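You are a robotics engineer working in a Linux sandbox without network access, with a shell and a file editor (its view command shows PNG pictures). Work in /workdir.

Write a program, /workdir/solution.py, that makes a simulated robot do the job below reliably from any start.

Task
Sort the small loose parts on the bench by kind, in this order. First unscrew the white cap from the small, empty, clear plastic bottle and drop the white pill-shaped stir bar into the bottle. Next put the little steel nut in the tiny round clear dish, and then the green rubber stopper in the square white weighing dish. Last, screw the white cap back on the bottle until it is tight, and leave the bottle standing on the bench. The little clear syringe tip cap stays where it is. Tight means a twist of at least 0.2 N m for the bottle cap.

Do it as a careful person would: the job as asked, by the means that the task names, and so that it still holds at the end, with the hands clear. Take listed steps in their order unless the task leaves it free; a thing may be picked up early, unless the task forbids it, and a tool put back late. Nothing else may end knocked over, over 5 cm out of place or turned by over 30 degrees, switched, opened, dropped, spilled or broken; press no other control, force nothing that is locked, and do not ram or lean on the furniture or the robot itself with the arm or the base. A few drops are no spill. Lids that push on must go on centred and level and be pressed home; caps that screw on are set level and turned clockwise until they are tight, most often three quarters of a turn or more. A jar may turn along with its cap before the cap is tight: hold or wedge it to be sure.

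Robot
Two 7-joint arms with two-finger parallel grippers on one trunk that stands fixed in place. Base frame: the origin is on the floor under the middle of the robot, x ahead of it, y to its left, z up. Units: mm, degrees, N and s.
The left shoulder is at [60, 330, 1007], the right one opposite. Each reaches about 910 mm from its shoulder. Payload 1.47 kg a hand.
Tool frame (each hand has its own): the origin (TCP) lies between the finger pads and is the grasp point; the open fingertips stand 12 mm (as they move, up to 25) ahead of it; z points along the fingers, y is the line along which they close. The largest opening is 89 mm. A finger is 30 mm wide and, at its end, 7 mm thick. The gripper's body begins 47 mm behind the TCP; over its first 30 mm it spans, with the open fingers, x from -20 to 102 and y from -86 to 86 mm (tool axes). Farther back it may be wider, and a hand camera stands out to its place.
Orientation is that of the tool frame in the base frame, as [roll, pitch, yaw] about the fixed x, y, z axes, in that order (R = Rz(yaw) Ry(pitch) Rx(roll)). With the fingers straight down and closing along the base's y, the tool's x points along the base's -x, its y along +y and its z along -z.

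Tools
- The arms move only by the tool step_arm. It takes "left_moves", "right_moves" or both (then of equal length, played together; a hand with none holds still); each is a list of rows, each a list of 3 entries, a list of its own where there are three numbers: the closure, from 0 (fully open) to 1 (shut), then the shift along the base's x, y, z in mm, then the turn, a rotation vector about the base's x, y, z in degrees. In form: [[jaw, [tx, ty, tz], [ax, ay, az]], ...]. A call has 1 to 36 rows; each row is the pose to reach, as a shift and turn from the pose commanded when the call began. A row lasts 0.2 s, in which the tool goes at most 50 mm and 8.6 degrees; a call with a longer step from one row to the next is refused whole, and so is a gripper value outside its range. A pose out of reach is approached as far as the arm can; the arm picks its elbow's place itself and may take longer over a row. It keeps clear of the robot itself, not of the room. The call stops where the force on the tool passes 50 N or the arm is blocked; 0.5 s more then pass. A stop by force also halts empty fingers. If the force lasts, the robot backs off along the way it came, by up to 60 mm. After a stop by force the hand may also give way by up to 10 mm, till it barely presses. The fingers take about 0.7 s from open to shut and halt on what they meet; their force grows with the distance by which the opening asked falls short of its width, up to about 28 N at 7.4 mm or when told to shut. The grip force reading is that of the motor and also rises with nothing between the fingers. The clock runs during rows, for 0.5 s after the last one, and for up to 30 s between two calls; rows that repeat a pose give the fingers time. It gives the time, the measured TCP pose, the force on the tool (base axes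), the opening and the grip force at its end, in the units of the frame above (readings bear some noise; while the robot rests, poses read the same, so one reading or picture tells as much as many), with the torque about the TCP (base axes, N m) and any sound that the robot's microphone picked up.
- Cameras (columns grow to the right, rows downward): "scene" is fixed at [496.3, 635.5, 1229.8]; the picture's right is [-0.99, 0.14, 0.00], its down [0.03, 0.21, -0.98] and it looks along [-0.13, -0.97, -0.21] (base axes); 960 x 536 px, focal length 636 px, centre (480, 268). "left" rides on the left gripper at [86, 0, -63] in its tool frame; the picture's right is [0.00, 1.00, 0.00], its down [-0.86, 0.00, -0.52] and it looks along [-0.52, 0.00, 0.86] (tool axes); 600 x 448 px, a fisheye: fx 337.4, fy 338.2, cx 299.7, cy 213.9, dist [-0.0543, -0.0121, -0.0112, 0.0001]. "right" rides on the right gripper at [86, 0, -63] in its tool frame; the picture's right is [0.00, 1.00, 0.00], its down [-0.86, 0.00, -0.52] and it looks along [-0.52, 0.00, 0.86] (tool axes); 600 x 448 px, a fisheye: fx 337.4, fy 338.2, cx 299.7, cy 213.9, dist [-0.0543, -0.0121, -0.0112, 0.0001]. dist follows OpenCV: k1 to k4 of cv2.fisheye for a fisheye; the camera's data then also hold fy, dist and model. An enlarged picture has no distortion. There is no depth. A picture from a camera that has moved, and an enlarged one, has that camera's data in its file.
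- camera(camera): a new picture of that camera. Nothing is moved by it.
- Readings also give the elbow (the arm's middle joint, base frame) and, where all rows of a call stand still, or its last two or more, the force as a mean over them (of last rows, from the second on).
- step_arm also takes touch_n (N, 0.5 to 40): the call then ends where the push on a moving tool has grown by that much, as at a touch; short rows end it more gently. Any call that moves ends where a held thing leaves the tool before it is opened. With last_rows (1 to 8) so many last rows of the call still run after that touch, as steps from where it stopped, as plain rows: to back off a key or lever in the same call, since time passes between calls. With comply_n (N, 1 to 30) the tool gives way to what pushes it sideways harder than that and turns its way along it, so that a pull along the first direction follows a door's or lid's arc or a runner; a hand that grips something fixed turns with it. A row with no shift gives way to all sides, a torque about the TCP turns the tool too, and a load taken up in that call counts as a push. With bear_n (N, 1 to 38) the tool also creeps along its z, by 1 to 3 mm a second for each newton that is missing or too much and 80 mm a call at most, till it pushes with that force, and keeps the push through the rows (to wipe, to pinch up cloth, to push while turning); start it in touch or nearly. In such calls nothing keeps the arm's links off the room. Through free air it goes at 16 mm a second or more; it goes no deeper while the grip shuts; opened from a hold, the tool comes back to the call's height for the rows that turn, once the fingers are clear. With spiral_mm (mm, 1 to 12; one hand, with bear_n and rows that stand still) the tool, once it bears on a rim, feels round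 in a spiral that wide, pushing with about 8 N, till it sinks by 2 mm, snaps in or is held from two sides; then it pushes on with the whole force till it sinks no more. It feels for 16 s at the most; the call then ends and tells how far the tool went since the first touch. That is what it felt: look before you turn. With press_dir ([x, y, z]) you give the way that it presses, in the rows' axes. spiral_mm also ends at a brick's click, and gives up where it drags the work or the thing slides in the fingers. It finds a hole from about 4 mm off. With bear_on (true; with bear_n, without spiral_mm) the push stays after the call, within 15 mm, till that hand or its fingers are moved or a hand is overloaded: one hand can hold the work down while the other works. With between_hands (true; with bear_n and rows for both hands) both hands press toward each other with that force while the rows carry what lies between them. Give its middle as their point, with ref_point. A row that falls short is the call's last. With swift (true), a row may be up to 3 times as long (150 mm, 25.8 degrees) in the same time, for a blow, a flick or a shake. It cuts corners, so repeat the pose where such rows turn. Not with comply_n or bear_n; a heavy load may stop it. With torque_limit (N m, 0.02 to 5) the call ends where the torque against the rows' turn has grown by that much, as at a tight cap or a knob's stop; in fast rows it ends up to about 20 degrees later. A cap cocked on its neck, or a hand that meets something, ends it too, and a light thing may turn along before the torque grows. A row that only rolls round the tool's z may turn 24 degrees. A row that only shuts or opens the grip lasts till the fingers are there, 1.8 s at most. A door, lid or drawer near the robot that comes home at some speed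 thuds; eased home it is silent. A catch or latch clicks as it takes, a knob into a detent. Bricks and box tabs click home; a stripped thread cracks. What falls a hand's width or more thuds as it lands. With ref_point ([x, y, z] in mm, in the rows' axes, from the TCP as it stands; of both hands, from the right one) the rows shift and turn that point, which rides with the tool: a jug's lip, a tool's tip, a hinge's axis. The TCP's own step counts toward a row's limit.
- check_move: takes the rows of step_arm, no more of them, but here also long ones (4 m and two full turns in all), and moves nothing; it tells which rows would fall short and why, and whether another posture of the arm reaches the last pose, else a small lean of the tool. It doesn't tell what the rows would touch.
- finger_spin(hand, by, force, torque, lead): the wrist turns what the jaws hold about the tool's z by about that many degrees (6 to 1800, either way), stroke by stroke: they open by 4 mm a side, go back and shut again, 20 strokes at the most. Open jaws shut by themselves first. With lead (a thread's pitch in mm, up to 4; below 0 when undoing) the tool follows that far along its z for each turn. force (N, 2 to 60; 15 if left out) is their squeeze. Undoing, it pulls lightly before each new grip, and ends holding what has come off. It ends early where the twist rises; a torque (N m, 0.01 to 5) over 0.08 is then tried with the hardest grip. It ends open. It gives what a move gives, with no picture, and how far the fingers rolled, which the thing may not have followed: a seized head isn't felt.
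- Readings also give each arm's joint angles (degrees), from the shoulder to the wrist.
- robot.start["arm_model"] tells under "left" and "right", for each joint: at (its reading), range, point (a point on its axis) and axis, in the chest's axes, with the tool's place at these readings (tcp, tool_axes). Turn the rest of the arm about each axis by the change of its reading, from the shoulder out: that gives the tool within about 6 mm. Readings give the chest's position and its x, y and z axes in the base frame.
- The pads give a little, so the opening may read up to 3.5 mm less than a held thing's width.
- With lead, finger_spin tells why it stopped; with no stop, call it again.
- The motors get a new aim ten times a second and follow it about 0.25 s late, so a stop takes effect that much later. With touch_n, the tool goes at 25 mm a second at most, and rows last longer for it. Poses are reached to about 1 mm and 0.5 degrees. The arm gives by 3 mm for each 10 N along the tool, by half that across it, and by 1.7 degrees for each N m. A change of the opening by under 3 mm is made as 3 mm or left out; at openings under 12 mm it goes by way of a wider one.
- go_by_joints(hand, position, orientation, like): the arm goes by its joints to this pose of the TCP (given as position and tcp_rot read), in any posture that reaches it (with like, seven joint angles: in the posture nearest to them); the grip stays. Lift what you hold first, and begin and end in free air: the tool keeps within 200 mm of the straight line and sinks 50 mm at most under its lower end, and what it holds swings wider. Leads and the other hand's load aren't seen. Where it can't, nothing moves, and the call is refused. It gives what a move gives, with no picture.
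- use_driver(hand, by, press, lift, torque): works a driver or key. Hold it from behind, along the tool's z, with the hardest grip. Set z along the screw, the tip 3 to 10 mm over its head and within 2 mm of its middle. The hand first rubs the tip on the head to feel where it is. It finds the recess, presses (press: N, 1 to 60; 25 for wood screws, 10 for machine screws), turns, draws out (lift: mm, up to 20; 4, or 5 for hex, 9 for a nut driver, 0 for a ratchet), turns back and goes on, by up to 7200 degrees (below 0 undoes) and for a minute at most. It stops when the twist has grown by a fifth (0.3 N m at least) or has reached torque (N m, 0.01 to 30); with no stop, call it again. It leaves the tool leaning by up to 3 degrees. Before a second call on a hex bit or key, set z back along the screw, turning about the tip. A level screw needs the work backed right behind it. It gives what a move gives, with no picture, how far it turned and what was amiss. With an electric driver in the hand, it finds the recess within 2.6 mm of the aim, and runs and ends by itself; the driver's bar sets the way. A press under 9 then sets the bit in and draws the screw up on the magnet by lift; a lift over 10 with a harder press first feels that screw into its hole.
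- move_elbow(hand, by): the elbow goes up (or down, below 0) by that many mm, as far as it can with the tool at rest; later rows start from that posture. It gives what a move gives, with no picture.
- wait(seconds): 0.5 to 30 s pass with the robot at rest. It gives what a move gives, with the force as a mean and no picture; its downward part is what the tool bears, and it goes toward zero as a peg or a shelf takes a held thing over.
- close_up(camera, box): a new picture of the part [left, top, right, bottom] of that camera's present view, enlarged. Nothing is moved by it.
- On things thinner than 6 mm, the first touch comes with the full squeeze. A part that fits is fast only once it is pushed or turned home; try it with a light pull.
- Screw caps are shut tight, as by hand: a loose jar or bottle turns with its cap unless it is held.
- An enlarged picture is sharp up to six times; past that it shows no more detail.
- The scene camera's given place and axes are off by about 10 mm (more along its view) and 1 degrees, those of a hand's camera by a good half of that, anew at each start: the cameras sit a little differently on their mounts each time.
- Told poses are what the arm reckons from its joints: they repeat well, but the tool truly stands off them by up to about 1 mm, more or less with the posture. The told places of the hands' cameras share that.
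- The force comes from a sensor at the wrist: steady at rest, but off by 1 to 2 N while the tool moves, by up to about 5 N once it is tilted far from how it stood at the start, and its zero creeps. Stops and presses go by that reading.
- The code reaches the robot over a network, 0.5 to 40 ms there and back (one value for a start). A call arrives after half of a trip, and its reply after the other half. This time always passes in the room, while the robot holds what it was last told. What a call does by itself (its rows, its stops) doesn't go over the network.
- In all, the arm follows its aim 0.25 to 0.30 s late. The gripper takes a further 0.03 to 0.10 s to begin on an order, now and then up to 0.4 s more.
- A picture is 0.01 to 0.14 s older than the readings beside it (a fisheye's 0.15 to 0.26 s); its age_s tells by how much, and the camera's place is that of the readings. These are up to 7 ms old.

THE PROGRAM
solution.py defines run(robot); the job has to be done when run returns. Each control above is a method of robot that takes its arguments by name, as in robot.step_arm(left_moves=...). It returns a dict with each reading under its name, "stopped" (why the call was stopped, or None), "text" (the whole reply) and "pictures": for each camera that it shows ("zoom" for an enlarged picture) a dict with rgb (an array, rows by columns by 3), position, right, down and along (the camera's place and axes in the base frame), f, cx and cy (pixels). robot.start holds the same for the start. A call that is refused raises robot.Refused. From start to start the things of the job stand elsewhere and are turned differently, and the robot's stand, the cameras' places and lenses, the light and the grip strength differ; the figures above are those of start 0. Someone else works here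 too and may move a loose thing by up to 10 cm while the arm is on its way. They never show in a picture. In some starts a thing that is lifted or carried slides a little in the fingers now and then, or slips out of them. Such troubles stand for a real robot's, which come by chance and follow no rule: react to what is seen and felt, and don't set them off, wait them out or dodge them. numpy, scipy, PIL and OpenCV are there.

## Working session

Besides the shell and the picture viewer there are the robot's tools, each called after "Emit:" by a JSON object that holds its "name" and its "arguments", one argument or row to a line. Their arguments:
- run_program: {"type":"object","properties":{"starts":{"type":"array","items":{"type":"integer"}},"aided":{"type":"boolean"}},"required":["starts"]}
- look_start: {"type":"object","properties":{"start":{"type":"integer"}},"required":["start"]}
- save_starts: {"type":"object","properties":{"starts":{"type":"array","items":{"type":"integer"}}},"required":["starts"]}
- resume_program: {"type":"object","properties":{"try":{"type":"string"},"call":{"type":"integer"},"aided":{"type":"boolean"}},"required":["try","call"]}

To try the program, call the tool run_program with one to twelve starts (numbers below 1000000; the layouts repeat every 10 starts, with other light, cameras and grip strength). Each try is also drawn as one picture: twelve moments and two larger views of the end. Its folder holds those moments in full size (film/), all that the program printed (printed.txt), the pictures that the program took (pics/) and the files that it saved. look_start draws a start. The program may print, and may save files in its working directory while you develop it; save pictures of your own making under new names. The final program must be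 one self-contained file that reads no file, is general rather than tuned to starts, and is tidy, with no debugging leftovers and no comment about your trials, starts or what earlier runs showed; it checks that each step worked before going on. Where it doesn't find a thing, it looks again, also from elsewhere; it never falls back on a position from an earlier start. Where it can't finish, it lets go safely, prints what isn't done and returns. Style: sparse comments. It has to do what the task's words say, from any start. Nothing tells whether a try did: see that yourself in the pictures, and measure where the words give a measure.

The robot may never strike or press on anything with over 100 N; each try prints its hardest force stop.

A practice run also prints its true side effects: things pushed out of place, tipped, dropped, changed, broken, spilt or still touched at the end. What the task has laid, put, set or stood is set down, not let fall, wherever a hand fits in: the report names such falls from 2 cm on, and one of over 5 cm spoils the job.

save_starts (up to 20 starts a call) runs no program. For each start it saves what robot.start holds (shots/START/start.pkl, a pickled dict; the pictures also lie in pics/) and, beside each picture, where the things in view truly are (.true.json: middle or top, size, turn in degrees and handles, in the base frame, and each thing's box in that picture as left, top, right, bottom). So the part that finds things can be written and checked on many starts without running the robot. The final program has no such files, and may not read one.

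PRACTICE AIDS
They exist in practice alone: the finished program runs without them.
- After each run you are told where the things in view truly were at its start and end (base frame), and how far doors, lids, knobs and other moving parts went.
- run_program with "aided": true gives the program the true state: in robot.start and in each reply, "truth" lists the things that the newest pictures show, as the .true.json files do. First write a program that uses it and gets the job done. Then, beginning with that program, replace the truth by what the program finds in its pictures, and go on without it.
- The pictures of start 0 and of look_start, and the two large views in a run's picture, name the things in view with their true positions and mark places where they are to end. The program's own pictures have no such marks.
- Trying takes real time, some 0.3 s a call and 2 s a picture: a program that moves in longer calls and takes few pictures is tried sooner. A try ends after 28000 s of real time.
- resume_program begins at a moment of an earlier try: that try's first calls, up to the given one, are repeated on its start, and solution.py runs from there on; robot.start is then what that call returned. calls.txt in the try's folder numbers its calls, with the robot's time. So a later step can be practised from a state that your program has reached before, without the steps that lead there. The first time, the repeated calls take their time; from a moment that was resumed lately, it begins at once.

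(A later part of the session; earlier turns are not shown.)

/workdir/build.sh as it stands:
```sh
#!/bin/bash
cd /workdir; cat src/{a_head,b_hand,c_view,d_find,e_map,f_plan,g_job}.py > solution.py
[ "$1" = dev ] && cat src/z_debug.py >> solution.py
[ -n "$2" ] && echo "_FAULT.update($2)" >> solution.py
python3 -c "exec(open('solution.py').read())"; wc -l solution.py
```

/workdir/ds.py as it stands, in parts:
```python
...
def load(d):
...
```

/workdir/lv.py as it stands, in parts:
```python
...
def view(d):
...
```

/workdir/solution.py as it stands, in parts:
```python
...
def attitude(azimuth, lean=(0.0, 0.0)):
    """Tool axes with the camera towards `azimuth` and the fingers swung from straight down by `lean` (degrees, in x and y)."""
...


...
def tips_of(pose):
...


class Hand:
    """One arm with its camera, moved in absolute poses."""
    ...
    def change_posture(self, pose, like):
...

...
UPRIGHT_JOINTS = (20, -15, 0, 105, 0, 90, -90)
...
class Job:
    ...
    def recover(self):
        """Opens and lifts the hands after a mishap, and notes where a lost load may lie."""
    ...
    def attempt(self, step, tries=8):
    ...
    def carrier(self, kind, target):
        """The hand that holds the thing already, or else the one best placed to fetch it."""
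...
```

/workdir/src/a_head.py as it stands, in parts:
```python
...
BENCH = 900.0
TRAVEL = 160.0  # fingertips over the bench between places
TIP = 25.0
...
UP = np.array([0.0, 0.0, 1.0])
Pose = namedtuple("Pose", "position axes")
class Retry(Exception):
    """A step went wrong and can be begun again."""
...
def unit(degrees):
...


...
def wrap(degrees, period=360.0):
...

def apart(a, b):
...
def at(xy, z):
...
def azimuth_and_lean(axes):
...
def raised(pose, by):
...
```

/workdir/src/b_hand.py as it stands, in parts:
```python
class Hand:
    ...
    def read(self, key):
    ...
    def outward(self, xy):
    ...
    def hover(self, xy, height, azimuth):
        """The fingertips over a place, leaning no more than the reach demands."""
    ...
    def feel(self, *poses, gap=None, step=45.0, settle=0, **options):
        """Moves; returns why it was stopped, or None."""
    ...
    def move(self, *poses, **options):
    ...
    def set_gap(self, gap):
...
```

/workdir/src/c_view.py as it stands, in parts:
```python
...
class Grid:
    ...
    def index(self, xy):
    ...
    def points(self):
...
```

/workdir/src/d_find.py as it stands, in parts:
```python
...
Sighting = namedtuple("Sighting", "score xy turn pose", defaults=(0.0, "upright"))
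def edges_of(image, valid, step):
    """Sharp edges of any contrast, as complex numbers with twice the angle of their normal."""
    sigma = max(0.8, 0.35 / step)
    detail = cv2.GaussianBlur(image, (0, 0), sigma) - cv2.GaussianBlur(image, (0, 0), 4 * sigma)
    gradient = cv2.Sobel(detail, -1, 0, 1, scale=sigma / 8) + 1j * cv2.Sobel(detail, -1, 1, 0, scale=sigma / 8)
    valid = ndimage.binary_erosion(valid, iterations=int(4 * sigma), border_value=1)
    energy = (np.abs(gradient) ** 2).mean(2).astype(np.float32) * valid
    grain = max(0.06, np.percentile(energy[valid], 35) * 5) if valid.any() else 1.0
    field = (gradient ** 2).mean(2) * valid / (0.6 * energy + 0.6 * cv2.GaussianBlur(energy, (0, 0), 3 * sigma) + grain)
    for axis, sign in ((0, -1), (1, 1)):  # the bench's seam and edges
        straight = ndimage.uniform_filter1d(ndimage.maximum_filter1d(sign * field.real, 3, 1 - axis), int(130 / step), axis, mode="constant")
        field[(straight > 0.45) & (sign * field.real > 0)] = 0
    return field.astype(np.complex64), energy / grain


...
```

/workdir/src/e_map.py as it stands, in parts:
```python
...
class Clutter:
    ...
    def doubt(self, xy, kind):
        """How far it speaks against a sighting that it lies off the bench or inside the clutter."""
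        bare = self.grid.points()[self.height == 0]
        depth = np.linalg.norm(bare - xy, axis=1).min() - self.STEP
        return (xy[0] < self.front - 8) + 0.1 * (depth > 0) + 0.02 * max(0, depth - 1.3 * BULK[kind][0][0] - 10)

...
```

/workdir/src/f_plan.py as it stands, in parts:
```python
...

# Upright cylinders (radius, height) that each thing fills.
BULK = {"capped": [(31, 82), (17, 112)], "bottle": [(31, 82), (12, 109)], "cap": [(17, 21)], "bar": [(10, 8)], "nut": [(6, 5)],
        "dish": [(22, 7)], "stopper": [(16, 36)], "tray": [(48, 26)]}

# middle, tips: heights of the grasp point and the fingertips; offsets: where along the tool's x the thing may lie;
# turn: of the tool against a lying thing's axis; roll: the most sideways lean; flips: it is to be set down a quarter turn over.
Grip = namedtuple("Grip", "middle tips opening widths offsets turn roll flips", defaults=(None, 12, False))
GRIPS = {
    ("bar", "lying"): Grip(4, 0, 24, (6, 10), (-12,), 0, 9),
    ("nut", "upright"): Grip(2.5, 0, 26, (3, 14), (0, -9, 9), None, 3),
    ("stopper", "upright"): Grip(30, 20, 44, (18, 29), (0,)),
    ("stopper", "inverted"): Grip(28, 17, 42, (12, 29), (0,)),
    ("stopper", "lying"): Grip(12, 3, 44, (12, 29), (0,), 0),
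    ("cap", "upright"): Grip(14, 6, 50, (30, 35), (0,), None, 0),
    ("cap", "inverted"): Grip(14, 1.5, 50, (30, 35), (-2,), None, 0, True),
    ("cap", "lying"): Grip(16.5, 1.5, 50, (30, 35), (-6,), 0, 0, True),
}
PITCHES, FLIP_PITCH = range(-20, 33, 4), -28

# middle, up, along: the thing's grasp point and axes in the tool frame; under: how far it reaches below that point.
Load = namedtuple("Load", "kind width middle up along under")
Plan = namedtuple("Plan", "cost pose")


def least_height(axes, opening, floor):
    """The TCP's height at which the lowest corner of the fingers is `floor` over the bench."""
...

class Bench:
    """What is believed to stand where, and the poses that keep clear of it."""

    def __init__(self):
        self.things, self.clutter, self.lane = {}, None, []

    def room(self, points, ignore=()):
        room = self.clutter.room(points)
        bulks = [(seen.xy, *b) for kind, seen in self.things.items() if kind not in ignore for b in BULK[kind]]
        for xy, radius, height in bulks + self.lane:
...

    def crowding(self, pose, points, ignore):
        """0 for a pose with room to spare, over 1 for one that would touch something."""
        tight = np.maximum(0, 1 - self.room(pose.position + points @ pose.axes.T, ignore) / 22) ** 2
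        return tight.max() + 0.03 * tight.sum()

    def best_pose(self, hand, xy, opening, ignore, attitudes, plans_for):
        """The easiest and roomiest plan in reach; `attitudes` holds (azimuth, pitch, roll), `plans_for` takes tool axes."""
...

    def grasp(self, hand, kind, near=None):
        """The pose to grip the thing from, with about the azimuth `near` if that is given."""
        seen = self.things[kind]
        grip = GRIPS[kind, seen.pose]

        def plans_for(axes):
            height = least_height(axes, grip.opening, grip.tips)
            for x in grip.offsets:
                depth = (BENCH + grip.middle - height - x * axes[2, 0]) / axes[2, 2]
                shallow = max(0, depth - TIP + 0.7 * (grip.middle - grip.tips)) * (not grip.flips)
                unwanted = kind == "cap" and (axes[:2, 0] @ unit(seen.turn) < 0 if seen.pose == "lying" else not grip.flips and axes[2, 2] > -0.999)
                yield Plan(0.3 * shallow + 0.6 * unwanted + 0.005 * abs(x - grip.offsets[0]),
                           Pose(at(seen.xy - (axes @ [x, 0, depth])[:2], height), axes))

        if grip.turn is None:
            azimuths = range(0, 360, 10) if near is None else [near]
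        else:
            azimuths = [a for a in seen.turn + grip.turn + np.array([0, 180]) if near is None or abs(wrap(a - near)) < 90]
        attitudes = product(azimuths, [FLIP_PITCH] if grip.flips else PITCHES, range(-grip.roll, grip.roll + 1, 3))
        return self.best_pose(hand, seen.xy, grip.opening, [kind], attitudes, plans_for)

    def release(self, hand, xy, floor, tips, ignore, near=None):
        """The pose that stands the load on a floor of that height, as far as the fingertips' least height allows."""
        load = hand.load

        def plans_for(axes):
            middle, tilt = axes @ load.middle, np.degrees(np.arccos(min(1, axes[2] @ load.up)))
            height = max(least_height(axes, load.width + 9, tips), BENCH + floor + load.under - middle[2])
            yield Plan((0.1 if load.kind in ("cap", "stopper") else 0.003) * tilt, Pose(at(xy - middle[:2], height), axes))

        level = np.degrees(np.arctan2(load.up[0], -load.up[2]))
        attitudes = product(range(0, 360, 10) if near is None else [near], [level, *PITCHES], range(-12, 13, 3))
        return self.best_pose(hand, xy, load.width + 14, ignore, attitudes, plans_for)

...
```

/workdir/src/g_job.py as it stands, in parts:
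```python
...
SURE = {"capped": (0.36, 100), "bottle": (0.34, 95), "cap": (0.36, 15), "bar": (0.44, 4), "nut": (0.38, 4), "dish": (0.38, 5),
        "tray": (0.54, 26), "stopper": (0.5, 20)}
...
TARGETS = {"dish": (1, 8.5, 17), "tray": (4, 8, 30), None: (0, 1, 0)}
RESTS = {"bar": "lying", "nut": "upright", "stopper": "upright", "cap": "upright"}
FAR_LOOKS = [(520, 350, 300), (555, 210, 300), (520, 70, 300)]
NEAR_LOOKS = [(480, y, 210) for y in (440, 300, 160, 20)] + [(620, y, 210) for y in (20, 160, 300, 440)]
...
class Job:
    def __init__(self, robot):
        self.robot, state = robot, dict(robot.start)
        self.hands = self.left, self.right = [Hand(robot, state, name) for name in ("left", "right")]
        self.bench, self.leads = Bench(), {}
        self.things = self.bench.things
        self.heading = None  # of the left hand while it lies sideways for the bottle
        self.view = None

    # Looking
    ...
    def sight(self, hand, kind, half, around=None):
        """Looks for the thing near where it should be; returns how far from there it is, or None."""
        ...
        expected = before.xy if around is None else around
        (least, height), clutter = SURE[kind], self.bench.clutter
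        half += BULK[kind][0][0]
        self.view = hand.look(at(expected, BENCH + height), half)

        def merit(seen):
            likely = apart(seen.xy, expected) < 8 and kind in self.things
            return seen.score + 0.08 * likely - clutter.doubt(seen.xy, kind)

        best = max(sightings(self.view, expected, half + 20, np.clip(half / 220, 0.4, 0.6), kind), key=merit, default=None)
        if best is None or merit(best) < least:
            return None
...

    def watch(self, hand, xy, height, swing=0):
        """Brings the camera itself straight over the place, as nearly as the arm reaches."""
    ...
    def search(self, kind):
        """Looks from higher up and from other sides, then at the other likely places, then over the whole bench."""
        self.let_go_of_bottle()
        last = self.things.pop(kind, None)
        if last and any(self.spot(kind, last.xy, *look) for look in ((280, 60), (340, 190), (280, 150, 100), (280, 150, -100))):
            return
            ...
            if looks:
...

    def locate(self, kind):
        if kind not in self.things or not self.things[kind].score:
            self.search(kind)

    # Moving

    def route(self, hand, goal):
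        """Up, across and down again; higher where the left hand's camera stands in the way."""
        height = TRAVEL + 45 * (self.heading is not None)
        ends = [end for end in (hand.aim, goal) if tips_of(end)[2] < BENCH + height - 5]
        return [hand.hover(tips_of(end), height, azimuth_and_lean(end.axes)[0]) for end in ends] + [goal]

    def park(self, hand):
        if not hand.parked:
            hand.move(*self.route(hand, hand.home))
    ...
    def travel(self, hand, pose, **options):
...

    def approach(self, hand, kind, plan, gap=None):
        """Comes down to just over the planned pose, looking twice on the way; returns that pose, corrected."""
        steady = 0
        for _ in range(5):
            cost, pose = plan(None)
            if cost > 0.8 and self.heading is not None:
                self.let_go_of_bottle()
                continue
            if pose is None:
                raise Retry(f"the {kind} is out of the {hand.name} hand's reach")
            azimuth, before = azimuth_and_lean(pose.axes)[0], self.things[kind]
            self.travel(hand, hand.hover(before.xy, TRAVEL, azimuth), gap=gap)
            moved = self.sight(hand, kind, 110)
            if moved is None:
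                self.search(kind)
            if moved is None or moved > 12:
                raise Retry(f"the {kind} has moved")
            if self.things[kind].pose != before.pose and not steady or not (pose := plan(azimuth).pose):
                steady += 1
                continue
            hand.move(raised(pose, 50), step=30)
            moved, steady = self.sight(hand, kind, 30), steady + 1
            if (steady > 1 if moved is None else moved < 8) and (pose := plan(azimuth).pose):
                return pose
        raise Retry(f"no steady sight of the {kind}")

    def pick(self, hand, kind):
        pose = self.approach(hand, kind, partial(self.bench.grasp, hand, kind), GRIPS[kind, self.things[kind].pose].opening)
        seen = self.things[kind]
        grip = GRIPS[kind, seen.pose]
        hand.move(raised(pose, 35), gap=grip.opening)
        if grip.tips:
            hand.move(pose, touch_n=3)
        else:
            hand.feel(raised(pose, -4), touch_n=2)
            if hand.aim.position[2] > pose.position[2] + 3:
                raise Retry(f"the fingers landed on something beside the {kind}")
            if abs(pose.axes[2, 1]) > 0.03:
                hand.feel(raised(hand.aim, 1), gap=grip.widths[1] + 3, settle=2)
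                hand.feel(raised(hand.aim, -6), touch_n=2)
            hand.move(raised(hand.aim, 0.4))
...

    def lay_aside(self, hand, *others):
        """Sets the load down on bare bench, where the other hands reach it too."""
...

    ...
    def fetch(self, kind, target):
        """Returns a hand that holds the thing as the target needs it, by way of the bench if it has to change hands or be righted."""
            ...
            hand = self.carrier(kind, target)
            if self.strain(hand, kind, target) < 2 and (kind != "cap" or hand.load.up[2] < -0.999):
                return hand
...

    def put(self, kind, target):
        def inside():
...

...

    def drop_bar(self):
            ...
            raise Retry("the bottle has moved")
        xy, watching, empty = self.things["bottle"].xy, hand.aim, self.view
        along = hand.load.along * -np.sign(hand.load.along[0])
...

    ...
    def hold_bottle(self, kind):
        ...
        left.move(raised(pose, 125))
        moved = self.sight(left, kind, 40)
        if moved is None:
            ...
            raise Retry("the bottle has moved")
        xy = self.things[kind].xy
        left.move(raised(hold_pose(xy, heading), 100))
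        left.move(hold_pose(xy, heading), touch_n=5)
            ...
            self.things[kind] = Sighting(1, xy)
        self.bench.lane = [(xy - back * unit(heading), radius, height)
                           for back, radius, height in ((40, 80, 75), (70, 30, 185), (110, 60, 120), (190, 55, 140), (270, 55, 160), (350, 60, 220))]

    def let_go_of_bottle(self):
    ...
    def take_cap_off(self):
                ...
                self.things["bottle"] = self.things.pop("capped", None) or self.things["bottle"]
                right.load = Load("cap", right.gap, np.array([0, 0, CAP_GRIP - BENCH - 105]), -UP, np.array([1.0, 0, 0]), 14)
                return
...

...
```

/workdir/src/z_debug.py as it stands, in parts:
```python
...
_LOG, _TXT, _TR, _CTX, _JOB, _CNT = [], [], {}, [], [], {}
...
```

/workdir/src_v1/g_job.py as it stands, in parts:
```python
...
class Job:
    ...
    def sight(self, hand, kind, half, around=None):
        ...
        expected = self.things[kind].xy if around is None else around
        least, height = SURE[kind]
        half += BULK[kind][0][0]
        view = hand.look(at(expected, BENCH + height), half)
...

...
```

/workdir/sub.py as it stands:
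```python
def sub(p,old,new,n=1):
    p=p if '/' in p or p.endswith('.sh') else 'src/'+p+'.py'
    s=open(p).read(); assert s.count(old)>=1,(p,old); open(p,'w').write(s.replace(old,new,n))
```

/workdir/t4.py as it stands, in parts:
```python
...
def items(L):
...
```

```bash
cd /workdir && python3 - <<'E'
from sub import sub
s=open('src/d_find.py').read()
a=s.index('    for axis, sign in ((0, -1)'); b=s.index('    return field.astype')
open('src/d_find.py','w').write(s[:a]+s[b:])
sub('e_map',' + 0.1 * (depth > 0) + 0.02',' + 0.02')
sub('e_map','''.min() - self.STEP''','.min()')
sub('e_map','- 10)','- 14)')
s=open('src/f_plan.py').read()
def between(a,b,new):
    global s
    i=s.index(a); j=s.index(b,i); s=s[:i]+new+s[j:]
between('# Upright cylinders','Plan = namedtuple','''# Upright cylinders (radius, height) that each thing fills.
BULK = {"capped": [(31, 82), (17, 112)], "bottle": [(31, 82), (12, 109)], "cap": [(17, 21)], "bar": [(10, 8)], "nut": [(6, 5)],
        "dish": [(22, 7)], "stopper": [(16, 36)], "tray": [(48, 26)]}

# middle, tips: heights of the grasp point and the fingertips; offsets: where along the tool's x the thing may lie;
# roll: the most sideways lean; pitches: the leans to choose from.
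PITCHES, FLIP = range(-20, 33, 4), -28
Grip = namedtuple("Grip", "middle tips opening widths offsets roll pitches", defaults=((0,), 12, PITCHES))
GRIPS = {
    ("bar", "lying"): Grip(4, 0, 24, (6, 10), (-12,), 9),
    ("nut", "upright"): Grip(2.5, 0, 26, (3, 14), (0, -7, 7, -11, 11), 3),
    ("stopper", "upright"): Grip(30, 20, 44, (18, 29)),
    ("stopper", "inverted"): Grip(28, 17, 42, (12, 29)),
    ("stopper", "lying"): Grip(12, 3, 44, (12, 29)),
    ("cap", "upright"): Grip(14, 6, 50, (30, 35), (0,), 0),
    ("cap", "inverted"): Grip(14, 1.5, 50, (30, 35), (-2,), 0, (FLIP,)),
    ("cap", "lying"): Grip(16.5, 1.5, 50, (30, 35), (-6,), 0, (FLIP, 0, 16)),
}

# middle, up, along: the thing's grasp point and axes in the tool frame; under: how far it reaches below that point;
# level: it was taken standing upright, with the fingers straight down.
Load = namedtuple("Load", "kind width middle up along under level")
''')
between('        self.things, self.clutter, self.lane','    def crowding','''        self.things, self.clutter, self.lane, self.misses = {}, None, [], []

    def room(self, points, ignore=()):
        """Distance from each point to the nearest thing."""
        room = self.clutter.room(points)
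        bulks = [(seen, *b, 26 * (kind == "tray")) for kind, seen in self.things.items() if kind not in ignore for b in BULK[kind]]
        for seen, radius, height, flat in bulks + self.lane:
            local = np.abs((points[..., :2] - seen.xy) @ np.column_stack([unit(seen.turn), unit(seen.turn + 90)]))
            beside = np.linalg.norm(np.maximum(0, local - flat), axis=-1) + 1.38 * flat - radius
            room = np.minimum(room, np.hypot(np.maximum(0, beside), np.maximum(0, points[..., 2] - BENCH - height)))
        return room

    def hides(self, point, eye, kind):
        return self.room(np.linspace(point, eye, 40)[1:20], [kind, "stopper"]).min() < 1

''')
between('    def grasp(','    def release(','''    def grasp(self, hand, kind, near=None):
        """The pose to grip the thing from, with about the azimuth `near` if that is given."""
        seen = self.things[kind]
        grip = GRIPS[kind, seen.pose]

        def plans_for(axes):
            azimuth, height = azimuth_and_lean(axes)[0], least_height(axes, grip.opening, grip.tips)
            price = 0.2 * sum(abs(wrap(azimuth - miss)) < 25 for miss in self.misses)
            if kind == "cap" and seen.pose == "lying":
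                price += 0.9 * (not flips(axes)) + 0.4 * (abs(wrap(azimuth - seen.turn)) > 90)
            elif kind == "cap":
                price += 0.6 * (axes[2, 2] > -0.999)
            for x in grip.offsets:
                depth = (BENCH + grip.middle - height - x * axes[2, 0]) / axes[2, 2]
                shallow = max(0, depth - TIP + 0.7 * (grip.middle - grip.tips))
                position = at(seen.xy - (axes @ [x, 0, depth])[:2], height)
                yield Plan(price + 0.3 * shallow + 0.005 * abs(x - grip.offsets[0]), Pose(position, axes))

        if seen.pose == "lying":
            azimuths = [a for a in (seen.turn, seen.turn + 180) if near is None or abs(wrap(a - near)) < 90]
        else:
            azimuths = range(0, 360, 10) if near is None else [near]
        attitudes = product(azimuths, grip.pitches, range(-grip.roll, grip.roll + 1, 3))
        return self.best_pose(hand, seen.xy, grip.opening, [kind], attitudes, plans_for)

''')
between('        attitudes = product(range(0, 360, 10) if near','        return self.best_pose(hand, xy, load','''        azimuths = range(0, 360, 10) if near is None else [near]
        if load.kind == "cap" and not load.level:
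            azimuths = hand.outward(xy) + np.array([-95, -85, -70, 70, 85, 95])
        attitudes = product(azimuths, [level, *PITCHES], range(-12, 13, 3))
''')
between('class Bench:','    """What is','''def flips(axes):
    """Whether a grip leans so far back that what it holds can be set down a quarter turn over."""
    return axes[2, 0] < -0.45


class Bench:
''')
open('src/f_plan.py','w').write(s)

s=open('src/g_job.py').read()
s=s.replace('''        self.view = None
''','''        self.view, self.just_found = None, None
''')
between('        def merit(seen):','        best = max(','''        def merit(seen):
            likely = apart(seen.xy, expected) < 8 and kind in self.things
            hidden = self.bench.hides(at(seen.xy, BENCH + height), self.view.eye, kind)
            return seen.score + 0.08 * likely - 0.1 * hidden - self.bench.clutter.doubt(seen.xy, kind)

''')
s=s.replace('''        (least, height), clutter = SURE[kind], self.bench.clutter
''','''        least, height = SURE[kind]
''')
s=s.replace('''        last = self.things.pop(kind, None)
        if last and''','''        last, self.just_found = self.things.pop(kind, None), kind
        if last and''')
between('    def locate(','    # Moving','''    def locate(self, kind):
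        if kind not in self.things or not self.things[kind].score:
            self.search(kind)

    def confirm(self, hand, kind, half):
        """Checks that the thing is still in its place, unless it is hidden from here and was just seen from elsewhere."""
        moved, excused, self.just_found = self.sight(hand, kind, half), self.just_found == kind, None
        if moved is None and not excused:
            self.search(kind)
            raise Retry(f"the {kind} was not seen in its place")
        if moved and moved > 12:
            raise Retry(f"the {kind} has moved")

''')
between('    def approach(','    def lay_aside(','''    def approach(self, hand, kind, plan, gap=None):
        """Comes to rest over the planned pose and looks; returns that pose, corrected."""
        if plan(None).cost > 0.8 and self.heading is not None:
            self.let_go_of_bottle()
        for _ in range(3):
            pose, before = plan(None).pose, self.things[kind]
            if pose is None:
                break
            azimuth = azimuth_and_lean(pose.axes)[0]
            self.travel(hand, hand.hover(before.xy, TRAVEL, azimuth), gap=gap)
            self.confirm(hand, kind, 110)
            same = self.things[kind].pose == before.pose and (before.pose != "lying" or abs(self.things[kind].turn - before.turn) < 40)
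            if same and (pose := plan(azimuth).pose):
                return pose
        raise Retry(f"the {hand.name} hand finds no way to the {kind}")

    def pick(self, hand, kind):
        plan = partial(self.bench.grasp, hand, kind)
        pose = self.approach(hand, kind, plan, GRIPS[kind, self.things[kind].pose].opening)
        seen = self.things[kind]
        grip = GRIPS[kind, seen.pose]
        if kind != "cap" or seen.pose == "upright":
            hand.move(raised(pose, 50), step=30)
            moved = self.sight(hand, kind, 30)
            if moved is None or self.things[kind].pose != seen.pose:
                self.things[kind] = seen
            elif moved > 12 or not (pose := plan(hand.azimuth).pose):
                raise Retry(f"the {kind} has moved")
        seen = self.things[kind]
        hand.move(raised(pose, 35), gap=grip.opening, step=30)
        self.bench.misses.append(hand.azimuth)
        if grip.tips:
            hand.move(pose, touch_n=3)
        else:
            hand.feel(raised(pose, -4), touch_n=2)
            if hand.aim.position[2] > pose.position[2] + 3 + 4 * self.inside(kind, "tray"):
                raise Retry(f"the fingers landed on something beside the {kind}")
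            if abs(pose.axes[2, 1]) > 0.03:
                hand.feel(raised(hand.aim, 1), gap=grip.widths[1] + 3, settle=2)
                hand.feel(raised(hand.aim, -6), touch_n=2)
            hand.move(raised(hand.aim, 0.4))
        hand.set_gap(0)
        if not grip.widths[0] < hand.gap < grip.widths[1]:
            raise Retry(f"the fingers missed the {kind}")
        position, axes = hand.aim
        middle = axes.T @ (at(seen.xy, BENCH + grip.middle) - position) * [1, 0, 1]
        up, under = (at(unit(hand.azimuth), 0), 16.5 if seen.pose == "inverted" else 10.5) if flips(axes) else (UP, grip.middle)
        level = seen.pose == "upright" and axes[2, 2] < -0.999
        hand.load = Load(kind, hand.gap, middle, axes.T @ up, axes.T @ at(unit(seen.turn), 0), under, level)
        self.bench.misses = []
        del self.things[kind]

    def set_down(self, hand, target, xy=None):
        """Lowers the load into a dish or onto the bench, and lets go."""
        load, (floor, tips, _) = hand.load, TARGETS[target]

        def plan(near):
            return self.bench.release(hand, self.things[target].xy if target else xy, floor, tips, [target], near)

        if target:
            pose = self.approach(hand, target, plan)
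        elif pose := plan(None).pose:
            self.travel(hand, raised(pose, 70))
        else:
            raise Retry(f"no room for the {load.kind}")
        hand.move(raised(pose, 60), raised(pose, 18), step=35)
        hand.feel(raised(pose, max(-4, least_height(pose.axes, load.width + 9, tips) - pose.position[2])), touch_n=2)
        if hand.aim.position[2] > pose.position[2] + 12:
            raise Retry(f"something is in the way of the {load.kind}")
        xy = (hand.aim.position + hand.aim.axes @ load.middle)[:2]
        self.things[load.kind] = Sighting(1, xy, hand.azimuth, "lying" if load.kind == "bar" else "upright")
        hand.set_gap(max(load.width + 9, 20))
        hand.move(raised(hand.aim, 12), raised(hand.aim, 65), step=12)

''')
s=s.replace('RESTS = {"bar": "lying", "nut": "upright", "stopper": "upright", "cap": "upright"}\n','')
s=s.replace('(kind != "cap" or hand.load.up[2] < -0.999)','(kind != "cap" or hand.load.level)')
between('    def put(','        xy, watching, empty','''    def inside(self, kind, target):
        return {kind, target} <= set(self.things) and apart(self.things[kind].xy, self.things[target].xy) < TARGETS[target][2]

    def put(self, kind, target):
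        self.locate(target)
        if not any(hand.load for hand in self.hands):
            self.locate(kind)
        if self.inside(kind, target):
            return
        hand = self.fetch(kind, target)
        self.set_down(hand, target)
        hand.move(hand.hover(self.things[target].xy, TRAVEL, hand.azimuth))
        for unseen in [name for name in (kind, target) if self.sight(hand, name, 45) is None]:
            self.search(unseen)
        if not self.inside(kind, target):
            raise Retry(f"the {kind} is not in the {target}")

    def drop_bar(self):
        hand = self.fetch("bar", "bottle")
        self.watch(hand, self.things["bottle"].xy, 280)
        self.confirm(hand, "bottle", 50)
''')
between('        moved = self.sight(left, kind, 40)','        xy = self.things[kind].xy\n        left.move','''        self.confirm(left, kind, 40)
''')
s=s.replace('self.bench.lane = [(xy - back * unit(heading), radius, height)','self.bench.lane = [(Sighting(1, xy - back * unit(heading)), radius, height, 0)')
s=s.replace('np.array([1.0, 0, 0]), 14)','np.array([1.0, 0, 0]), 14, True)')
open('src/g_job.py','w').write(s)
E
grep -n "it found no way" -B3 -A3 runs/017_start120/printed.txt | head; grep -n "recover" -B8 -A6 runs/017_start120/trace.txt | cut -c1-120
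```

```text
1:it found no way there; nothing moved; trying again
56-        ~ bottle cap [573.0, -299.0, 929.0] yaw 163.0 tilt 0
57-    57 t105.5 st r [573.6, -299.8, 930.7] az10 ln0 g32.3 F[-0.1, -0.1, 0.8] Tz0.0 {'touch_n': 2} stopped in row 1 (ri
58-        ~ bottle cap [573.0, -300.0, 911.0] yaw 163.0 tilt 0
59-    58 t106.6 st r [573.6, -299.8, 930.6] az10 ln0 g41.6 F[0.0, -0.1, 0.4] Tz0.0   
60-    59 t108.3 st r [572.7, -300.2, 995.4] az10 ln0 g41.6 F[-0.1, 0.1, -0.2] Tz-0.01   
61-    60 t111.7 st r [328.5, -500.1, 1180.3] az90 ln0 g41.6 F[0.2, 0.2, 0.1] Tz0.0   
62-    61 t112.8 st l [443.1, -267.5, 953.9] az-22 ln80 g89.0 F[-0.1, 0.3, 0.3] Tz-0.05   
63-    62 t114.7 st l [443.4, -268.0, 1143.2] az-22 ln80 g89.0 F[-0.1, 0.4, 0.1] Tz-0.08   
64:recover()
65-unscrew()
66-    63 t115.6 st l [443.3, -267.1, 1144.2] az-22 ln80 g89.0 F[-0.2, 0.6, 0.0] Tz-0.09   
67-    64 t116.4 st l [443.3, -267.1, 1144.2] az-22 ln80 g89.0 F[-0.3, 0.7, 0.0] Tz-0.1   
68-    65 t120.7 go l [400.1, 200.2, 1170.3] az-90 ln0 g89.0 F[0.2, -0.2, 0.1] Tz-0.01   
69-drop_bar()
70-pick(r,bar)
```

```bash
cd /workdir && python3 - <<'E'
from sub import sub
sub('g_job','''            self.left.change_posture(Pose(np.array([400.0, 200, 1170]), attitude(-90)), UPRIGHT_JOINTS)
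            self.heading = None
''','''            for place in UPRIGHT_PLACES:
                with suppress(self.robot.Refused):
                    self.left.change_posture(Pose(np.array(place, float), attitude(-90)), UPRIGHT_JOINTS)
                    self.heading = None
                    return
            raise Retry("the left hand cannot turn upright")
''')
sub('g_job','''CAP_GRIP = ''','''UPRIGHT_PLACES = [(400, 200, 1170), (430, 120, 1200), (400, 260, 1200)]
CAP_GRIP = ''')
E
cat > src/x_stress.py <<'E'

_sg = Hand.set_gap
_ASK = [0]
def _set_gap(self, gap):
    if gap == 0 and _ASK[0] and 'pick' in _CTX:
        self.feel(self.aim, gap=_ASK[0], settle=1)
        if self.gap > _ASK[0] + 1.5: return
    _sg(self, gap)
Hand.set_gap = _set_gap
Hand.dropped = property(lambda s: bool(s.load) and s.gap < s.load.width - 2.2)
def _stress(self):
    self.attempt(self.survey); home = self.things['nut'].xy
    for k in range(9):
        _ASK[0] = 8 * (k % 2)
        hand = self.attempt(lambda: self.carrier('nut', 'dish'), 5); g = hand.gap; a = hand.azimuth
        try:
            for j in range(10):
                self.travel(hand, hand.hover(self.things['dish'].xy + ([30, 80], [0, -60])[j % 2], TRAVEL, hand.azimuth))
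            _TXT.append('!!! STRESS no slip'); self.lay_aside(hand)
        except Retry:
            tip = tips_of(hand.pose); self.robot.wait(seconds=1); self.recover(); 
            try: self.locate('nut')
            finally:
                t = _TR['steel nut']; _TXT.append(f"!!! STRESS ask {_ASK[0]} g {g} leg {j} dist {apart(tip, t['centre']):.0f} {t['centre']} tilt {t['tilt']} found err {apart(self.things['nut'].xy, t['centre']) if 'nut' in self.things else -1:.0f}")
Job.run = _stress
E
./build.sh dev; cat src/x_stress.py >> solution.py
```

```text
1297 solution.py
```

Emit:
{"name": "run_program", "arguments": {
  "starts": [109,110,113,121],
  "aided": true
}}

```text
start 109: the program ran to its end; ended at 363 s after 243 calls; force stops 0; side effects: none; picture: runs/019_start109/film.png
truly, at the start (base frame, mm): plastic bottle middle [434.0, -252.0, 954.0], turned 175.0 degrees; magnetic stir bar middle [581.0, -19.0, 904.0], turned -152.0 degrees; steel nut middle [479.0, 464.0, 902.0], turned -92.0 degrees; small clear dish middle [537.0, 93.0, 903.0], turned -115.0 degrees; rubber stopper middle [444.0, 26.0, 918.0], turned -32.0 degrees; weighing dish middle [587.0, -199.0, 913.0], turned 97.0 degrees; bottle cap middle [434.0, -252.0, 1002.0], turned 175.0 degrees; tube cap middle [491.0, 360.0, 993.0], turned -110.0 degrees; syringe tip cap middle [540.0, 178.0, 908.0], turned -90.0 degrees
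truly, at the end (base frame, mm): plastic bottle middle [434.0, -252.0, 954.0], turned 175.0 degrees; steel nut middle [512.0, -38.0, 902.0], turned -130.0 degrees; small clear dish middle [537.0, 93.0, 903.0], turned -115.0 degrees; rubber stopper middle [444.0, 26.0, 918.0], turned -32.0 degrees; weighing dish middle [587.0, -199.0, 913.0], turned 97.0 degrees; microtube middle [712.0, -148.0, 989.0], turned -12.0 degrees; bottle cap middle [434.0, -252.0, 1002.0], turned 175.0 degrees; microtube lid middle [712.0, -148.0, 1009.0], turned to -0.0 degrees (shut 0.0, open 130.0); microtube middle [714.0, -168.0, 989.0], turned -5.0 degrees; microtube lid middle [714.0, -168.0, 1009.0], turned to -0.0 degrees (shut 0.0, open 130.0); microtube middle [729.0, -147.0, 989.0], turned 9.0 degrees; microtube lid middle [729.0, -147.0, 1009.0], turned to -0.0 degrees (shut 0.0, open 130.0); tube fitting middle [757.0, -43.0, 999.0], turned -89.0 degrees; tube fitting middle [757.0, -26.0, 999.0], turned -89.0 degrees; microtube middle [715.0, -188.0, 989.0], turned 2.0 degrees; microtube lid middle [715.0, -188.0, 1009.0], turned to -0.0 degrees (shut 0.0, open 130.0)
truly, parts that move: tweezers arm turns from 0 (shut) to 3 (open) degrees: -0 at the start, -0 to -0 on the way, -0 at the end; rate key slides from 0 (shut) to 2 (open) mm: -0 at the start, -0 to -0 on the way, -0 at the end; volume key slides from 0 (shut) to 2 (open) mm: -0 at the start, -0 to -0 on the way, -0 at the end; stop key slides from 0 (shut) to 2 (open) mm: -0 at the start, -0 to -0 on the way, -0 at the end; microtube lid turns from 0 (shut) to 130 (open) degrees: -0 at the start, -0 to -0 on the way, -0 at the end; microtube lid turns from 0 (shut) to 130 (open) degrees: -0 at the start, -0 to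 -0 on the way, -0 at the end; microtube lid turns from 0 (shut) to 130 (open) degrees: -0 at the start, -0 to -0 on the way, -0 at the end; microtube lid turns from 0 (shut) to 130 (open) degrees: -0 at the start, -0 to -0 on the way, -0 at the end

start 110: the program ran to its end; ended at 403 s after 266 calls; force stops 0; side effects: hex nut was dropped, not set down; picture: runs/019_start110/film.png
truly, at the start (base frame, mm): plastic bottle middle [449.0, -271.0, 954.0], turned 160.0 degrees; magnetic stir bar middle [540.0, -90.0, 904.0], turned -4.0 degrees; steel nut middle [561.0, 76.0, 902.0], turned 168.0 degrees; small clear dish middle [500.0, 31.0, 903.0], turned -115.0 degrees; rubber stopper middle [597.0, -102.0, 918.0], turned 109.0 degrees; weighing dish middle [511.0, -171.0, 913.0], turned -82.0 degrees; tube cap middle [491.0, 310.0, 993.0], turned -110.0 degrees; syringe tip cap middle [540.0, 128.0, 908.0], turned -90.0 degrees; bottle cap middle [449.0, -271.0, 1002.0], turned 160.0 degrees; sample tube middle [491.0, 310.0, 948.0], turned -110.0 degrees; run key middle [664.0, 221.0, 945.0], slid to -0.0 (shut 0.0, open 2.0); pump power switch middle [700.0, 108.0, 932.0], turned to 12.0 degrees (shut -12.0, open 12.0); stop key middle [664.0, 245.0, 945.0], slid to -0.0 (shut 0.0, open 2.0); volume key middle [664.0, 269.0, 945.0], slid to -0.0 (shut 0.0, open 2.0); glass beaker middle [558.0, 363.0, 945.0], turned -115.0 degrees; rate key middle [664.0, 293.0, 945.0], slid to -0.0 (shut 0.0, open 2.0)
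truly, at the end (base frame, mm): plastic bottle middle [449.0, -271.0, 954.0], turned 160.0 degrees; magnetic stir bar middle [540.0, -90.0, 904.0], turned -4.0 degrees; steel nut middle [602.0, 157.0, 902.0], turned 34.0 degrees; small clear dish middle [500.0, 31.0, 903.0], turned -115.0 degrees; rubber stopper middle [597.0, -102.0, 918.0], turned 109.0 degrees; weighing dish middle [511.0, -171.0, 913.0], turned -82.0 degrees; syringe tip cap middle [546.0, 153.0, 908.0], turned -105.0 degrees; run key middle [664.0, 221.0, 945.0], slid to -0.0 (shut 0.0, open 2.0); stop key middle [664.0, 245.0, 945.0], slid to -0.0 (shut 0.0, open 2.0); pump power switch middle [700.0, 108.0, 932.0], turned to 12.0 degrees (shut -12.0, open 12.0); volume key middle [664.0, 269.0, 945.0], slid to -0.0 (shut 0.0, open 2.0); rate key middle [664.0, 293.0, 945.0], slid to -0.0 (shut 0.0, open 2.0); sample tube middle [491.0, 310.0, 948.0], turned -110.0 degrees; tube cap middle [491.0, 310.0, 993.0], turned -110.0 degrees; glass beaker middle [558.0, 363.0, 945.0], turned -115.0 degrees; syringe pump middle [761.0, 260.0, 956.0], turned -90.0 degrees
truly, parts that move: run key slides from 0 (shut) to 2 (open) mm: -0 at the start, -0 to -0 on the way, -0 at the end; pump power switch turns from -12 (shut) to 12 (open) degrees: 12 at the start, 12 to 12 on the way, 12 at the end; stop key slides from 0 (shut) to 2 (open) mm: -0 at the start, -0 to -0 on the way, -0 at the end; volume key slides from 0 (shut) to 2 (open) mm: -0 at the start, -0 to -0 on the way, -0 at the end; rate key slides from 0 (shut) to 2 (open) mm: -0 at the start, -0 to -0 on the way, -0 at the end; tweezers arm turns from 0 (shut) to 3 (open) degrees: -0 at the start, -0 to -0 on the way, -0 at the end; microtube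 lid turns from 0 (shut) to 130 (open) degrees: -0 at the start, -0 to -0 on the way, -0 at the end; microtube lid turns from 0 (shut) to 130 (open) degrees: -0 at the start, -0 to -0 on the way, -0 at the end
the fingers missed the nut; trying again
the fingers missed the nut; trying again
the fingers missed the nut; trying again
the fingers landed on something beside the nut; trying again
the fingers missed the nut; trying again
EXC Failed('too many tries')

start 113: the program ran to its end; ended at 372 s after 241 calls; force stops 0; side effects: none; picture: runs/019_start113/film.png
truly, at the start (base frame, mm): plastic bottle middle [480.0, -59.0, 954.0], turned 93.0 degrees; magnetic stir bar middle [534.0, 220.0, 904.0], turned 160.0 degrees; steel nut middle [536.0, 408.0, 902.0], turned 62.0 degrees; small clear dish middle [656.0, -34.0, 903.0], turned -123.0 degrees; rubber stopper middle [542.0, 12.0, 918.0], turned -29.0 degrees; weighing dish middle [568.0, -172.0, 913.0], turned 92.0 degrees; bottle cap middle [480.0, -59.0, 1002.0], turned 93.0 degrees; tube cap middle [541.0, 310.0, 993.0], turned -110.0 degrees
truly, at the end (base frame, mm): plastic bottle middle [480.0, -59.0, 954.0], turned 93.0 degrees; magnetic stir bar middle [534.0, 220.0, 904.0], turned 160.0 degrees; steel nut middle [671.0, -161.0, 902.0], turned -30.0 degrees; small clear dish middle [656.0, -34.0, 903.0], turned -123.0 degrees; rubber stopper middle [542.0, 12.0, 918.0], turned -29.0 degrees; weighing dish middle [568.0, -172.0, 913.0], turned 92.0 degrees; microtube middle [762.0, -198.0, 989.0], turned -12.0 degrees; microtube lid middle [762.0, -198.0, 1009.0], turned to -0.0 degrees (shut 0.0, open 130.0); microtube middle [763.0, -218.0, 989.0],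 turned -5.0 degrees; microtube lid middle [763.0, -218.0, 1009.0], turned to -0.0 degrees (shut 0.0, open 130.0); microtube middle [779.0, -197.0, 989.0], turned 9.0 degrees; microtube lid middle [779.0, -197.0, 1009.0], turned to -0.0 degrees (shut 0.0, open 130.0); microtube middle [765.0, -238.0, 989.0], turned 2.0 degrees; microtube middle [780.0, -217.0, 989.0], turned 16.0 degrees; microtube lid middle [780.0, -217.0, 1009.0], turned to -0.0 degrees (shut 0.0, open 130.0); microtube middle [796.0, -196.0, 989.0], turned 0.0 degrees
truly, parts that move: tweezers arm turns from 0 (shut) to 3 (open) degrees: -0 at the start, -0 to -0 on the way, -0 at the end; rate key slides from 0 (shut) to 2 (open) mm: -0 at the start, -0 to -0 on the way, -0 at the end; volume key slides from 0 (shut) to 2 (open) mm: -0 at the start, -0 to -0 on the way, -0 at the end; stop key slides from 0 (shut) to 2 (open) mm: -0 at the start, -0 to -0 on the way, -0 at the end; run key slides from 0 (shut) to 2 (open) mm: -0 at the start, -0 to -0 on the way, -0 at the end; microtube lid turns from 0 (shut) to 130 (open) degrees: -0 at the start, -0 to -0 on the way, -0 at the end; microtube lid turns from 0 (shut) to 130 (open) degrees: -0 at the start, -0 to -0 on the way, -0 at the end; microtube lid turns from 0 (shut) to 130 (open) degrees: -0 at the start, -0 to -0 on the way, -0 at the end

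start 121: the program ran to its end; ended at 389 s after 237 calls; force stops 0; side effects: small dish is still touched; hex nut was dropped, not set down; picture: runs/019_start121/film.png
truly, at the start (base frame, mm): plastic bottle middle [591.0, -176.0, 954.0], turned -67.0 degrees; magnetic stir bar middle [492.0, 177.0, 904.0], turned -110.0 degrees; steel nut middle [476.0, 334.0, 902.0], turned -66.0 degrees; small clear dish middle [489.0, -194.0, 903.0], turned 52.0 degrees; rubber stopper middle [477.0, -118.0, 918.0], turned 153.0 degrees; weighing dish middle [514.0, -293.0, 913.0], turned 99.0 degrees; tube cap middle [491.0, 260.0, 993.0], turned -110.0 degrees; bottle cap middle [591.0, -176.0, 1002.0], turned -67.0 degrees; sample tube middle [491.0, 260.0, 948.0], turned -110.0 degrees; syringe tip cap middle [540.0, 78.0, 908.0], turned -90.0 degrees; glass beaker middle [558.0, 313.0, 945.0], turned -115.0 degrees; run key middle [664.0, 171.0, 945.0], slid to -0.0 (shut 0.0, open 2.0); stop key middle [664.0, 195.0, 945.0], slid to -0.0 (shut 0.0, open 2.0); volume key middle [664.0, 219.0, 945.0], slid to -0.0 (shut 0.0, open 2.0); rate key middle [664.0, 243.0, 945.0], slid to -0.0 (shut 0.0, open 2.0); microtube middle [712.0, -247.0, 989.0], turned -12.0 degrees
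truly, at the end (base frame, mm): plastic bottle middle [591.0, -176.0, 954.0], turned -67.0 degrees; magnetic stir bar middle [492.0, 177.0, 904.0], turned -110.0 degrees; steel nut middle [491.0, -188.0, 907.0], turned -69.0 degrees; small clear dish middle [493.0, -195.0, 904.0], turned 50.0 degrees; rubber stopper middle [477.0, -118.0, 918.0], turned 153.0 degrees; weighing dish middle [514.0, -293.0, 913.0], turned 99.0 degrees; bottle cap middle [591.0, -176.0, 1002.0], turned -67.0 degrees; tube cap middle [491.0, 260.0, 993.0], turned -110.0 degrees; microtube middle [712.0, -247.0, 989.0], turned -12.0 degrees; microtube middle [714.0, -268.0, 989.0], turned -5.0 degrees; syringe tip cap middle [540.0, 78.0, 908.0], turned -90.0 degrees; microtube middle [729.0, -246.0, 989.0], turned 9.0 degrees; microtube middle [715.0, -288.0, 989.0], turned 2.0 degrees; sample tube middle [491.0, 260.0, 948.0], turned -110.0 degrees; microtube rack middle [739.0, -267.0, 953.0], turned -87.0 degrees; microtube middle [746.0, -246.0, 989.0], turned 0.0 degrees
truly, parts that move: run key slides from 0 (shut) to 2 (open) mm: -0 at the start, -0 to -0 on the way, -0 at the end; stop key slides from 0 (shut) to 2 (open) mm: -0 at the start, -0 to -0 on the way, -0 at the end; volume key slides from 0 (shut) to 2 (open) mm: -0 at the start, -0 to -0 on the way, -0 at the end; rate key slides from 0 (shut) to 2 (open) mm: -0 at the start, -0 to -0 on the way, -0 at the end; tweezers arm turns from 0 (shut) to 3 (open) degrees: -0 at the start, -0 to -0 on the way, -0 at the end; z key slides from 0 (shut) to 1 (open) mm: -0 at the start, -0 to -0 on the way, -0 at the end; microtube lid turns from 0 (shut) to 130 (open) degrees: -0 at the start, -0 to -0 on the way, -0 at the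 end; microtube lid turns from 0 (shut) to 130 (open) degrees: -0 at the start, -0 to -0 on the way, -0 at the end
the fingers landed on something beside the nut; trying again
the fingers landed on something beside the nut; trying again
the fingers missed the nut; trying again
the nut has moved; trying again
the fingers landed on something beside the nut; trying again
EXC Failed('too many tries')
```

```bash
cd /workdir && for f in runs/019*/trace.txt; do echo $f; grep "^!!!\|Error\|Failed" $f | grep -v "slipped\|SLID" | cut -c1-140; done
```

```text
runs/019_start109/trace.txt
!!! STRESS no slip
!!! STRESS ask 0 g 10.8 leg 9 dist 49 [578.0, 31.0, 902.0] tilt 0 found err 1
!!! STRESS no slip
!!! STRESS no slip
!!! STRESS no slip
!!! STRESS no slip
!!! STRESS no slip
!!! STRESS no slip
!!! STRESS no slip
!!! STRESS no slip
runs/019_start110/trace.txt
!!! STRESS no slip
!!! STRESS ask 8 g 10.8 leg 6 dist 51 [526.0, 55.0, 902.0] tilt 0 found err 3
!!! STRESS no slip
!!! STRESS no slip
!!! STRESS no slip
!!! STRESS no slip
!!! STRESS no slip
!!! STRESS ask 8 g 10.8 leg 2 dist 84 [602.0, 157.0, 902.0] tilt 0 found err 4
!!! the fingers missed the nut
!!! the fingers missed the nut
!!! the fingers missed the nut
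!!! the fingers landed on something beside the nut
!!! the fingers missed the nut
    raise Failed("too many tries")
<run_path>.Failed: too many tries
runs/019_start113/trace.txt
!!! STRESS ask 0 g 12.2 leg 4 dist 77 [653.0, -88.0, 902.0] tilt 180 found err 1
!!! STRESS no slip
!!! STRESS no slip
!!! STRESS no slip
!!! STRESS no slip
!!! STRESS no slip
!!! STRESS no slip
!!! STRESS no slip
!!! STRESS no slip
runs/019_start121/trace.txt
!!! STRESS no slip
!!! STRESS no slip
!!! STRESS no slip
!!! STRESS no slip
!!! STRESS no slip
!!! STRESS no slip
!!! STRESS ask 0 g 10.8 leg 8 dist 47 [486.0, -175.0, 909.0] tilt 180 found err 2
!!! the fingers landed on something beside the nut
!!! the fingers landed on something beside the nut
!!! the fingers missed the nut
!!! the nut has moved
!!! the fingers landed on something beside the nut
    raise Failed("too many tries")
<run_path>.Failed: too many tries
```

```bash
cd /workdir && ls && ls src && wc -l src/* && cat build.sh && ls runs 2>/dev/null | tail -30
```

```text
base0.py
build.sh
dg.py
ds.py
geo.py
k2.py
kin.py
lv.py
mont.py
pics
runs
shots
solution.py
src
src_v1
start0
sub.py
t1.py
t10.py
t11.py
t12.py
t2.py
t3.py
t4.py
t5.py
t6.py
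t7.py
t8.py
t9.py
tr.py
v
a_head.py
b_hand.py
c_view.py
d_find.py
e_map.py
f_plan.py
g_job.py
x_mech.py
x_nut.py
x_recap.py
x_stress.py
x_survey.py
z_debug.py
   74 src/a_head.py
  136 src/b_hand.py
  106 src/c_view.py
  197 src/d_find.py
   61 src/e_map.py
  155 src/f_plan.py
  478 src/g_job.py
   73 src/x_mech.py
   27 src/x_nut.py
   33 src/x_recap.py
   25 src/x_stress.py
   16 src/x_survey.py
   90 src/z_debug.py
 1471 total
#!/bin/bash
cd /workdir; cat src/{a_head,b_hand,c_view,d_find,e_map,f_plan,g_job}.py > solution.py
[ "$1" = dev ] && cat src/z_debug.py >> solution.py
[ -n "$2" ] && echo "_FAULT.update($2)" >> solution.py
python3 -c "exec(open('solution.py').read())"; wc -l solution.py
014_start103
014_start104
014_start105
014_start106
014_start107
014_start108
014_start109
015_start106
015_start108
015_start109
015_start110
015_start111
015_start112
015_start113
015_start114
016_start115
016_start116
016_start117
016_start118
017_start119
017_start120
017_start121
018_start110
018_start120
018_start130
018_start140
019_start109
019_start110
019_start113
019_start121
```

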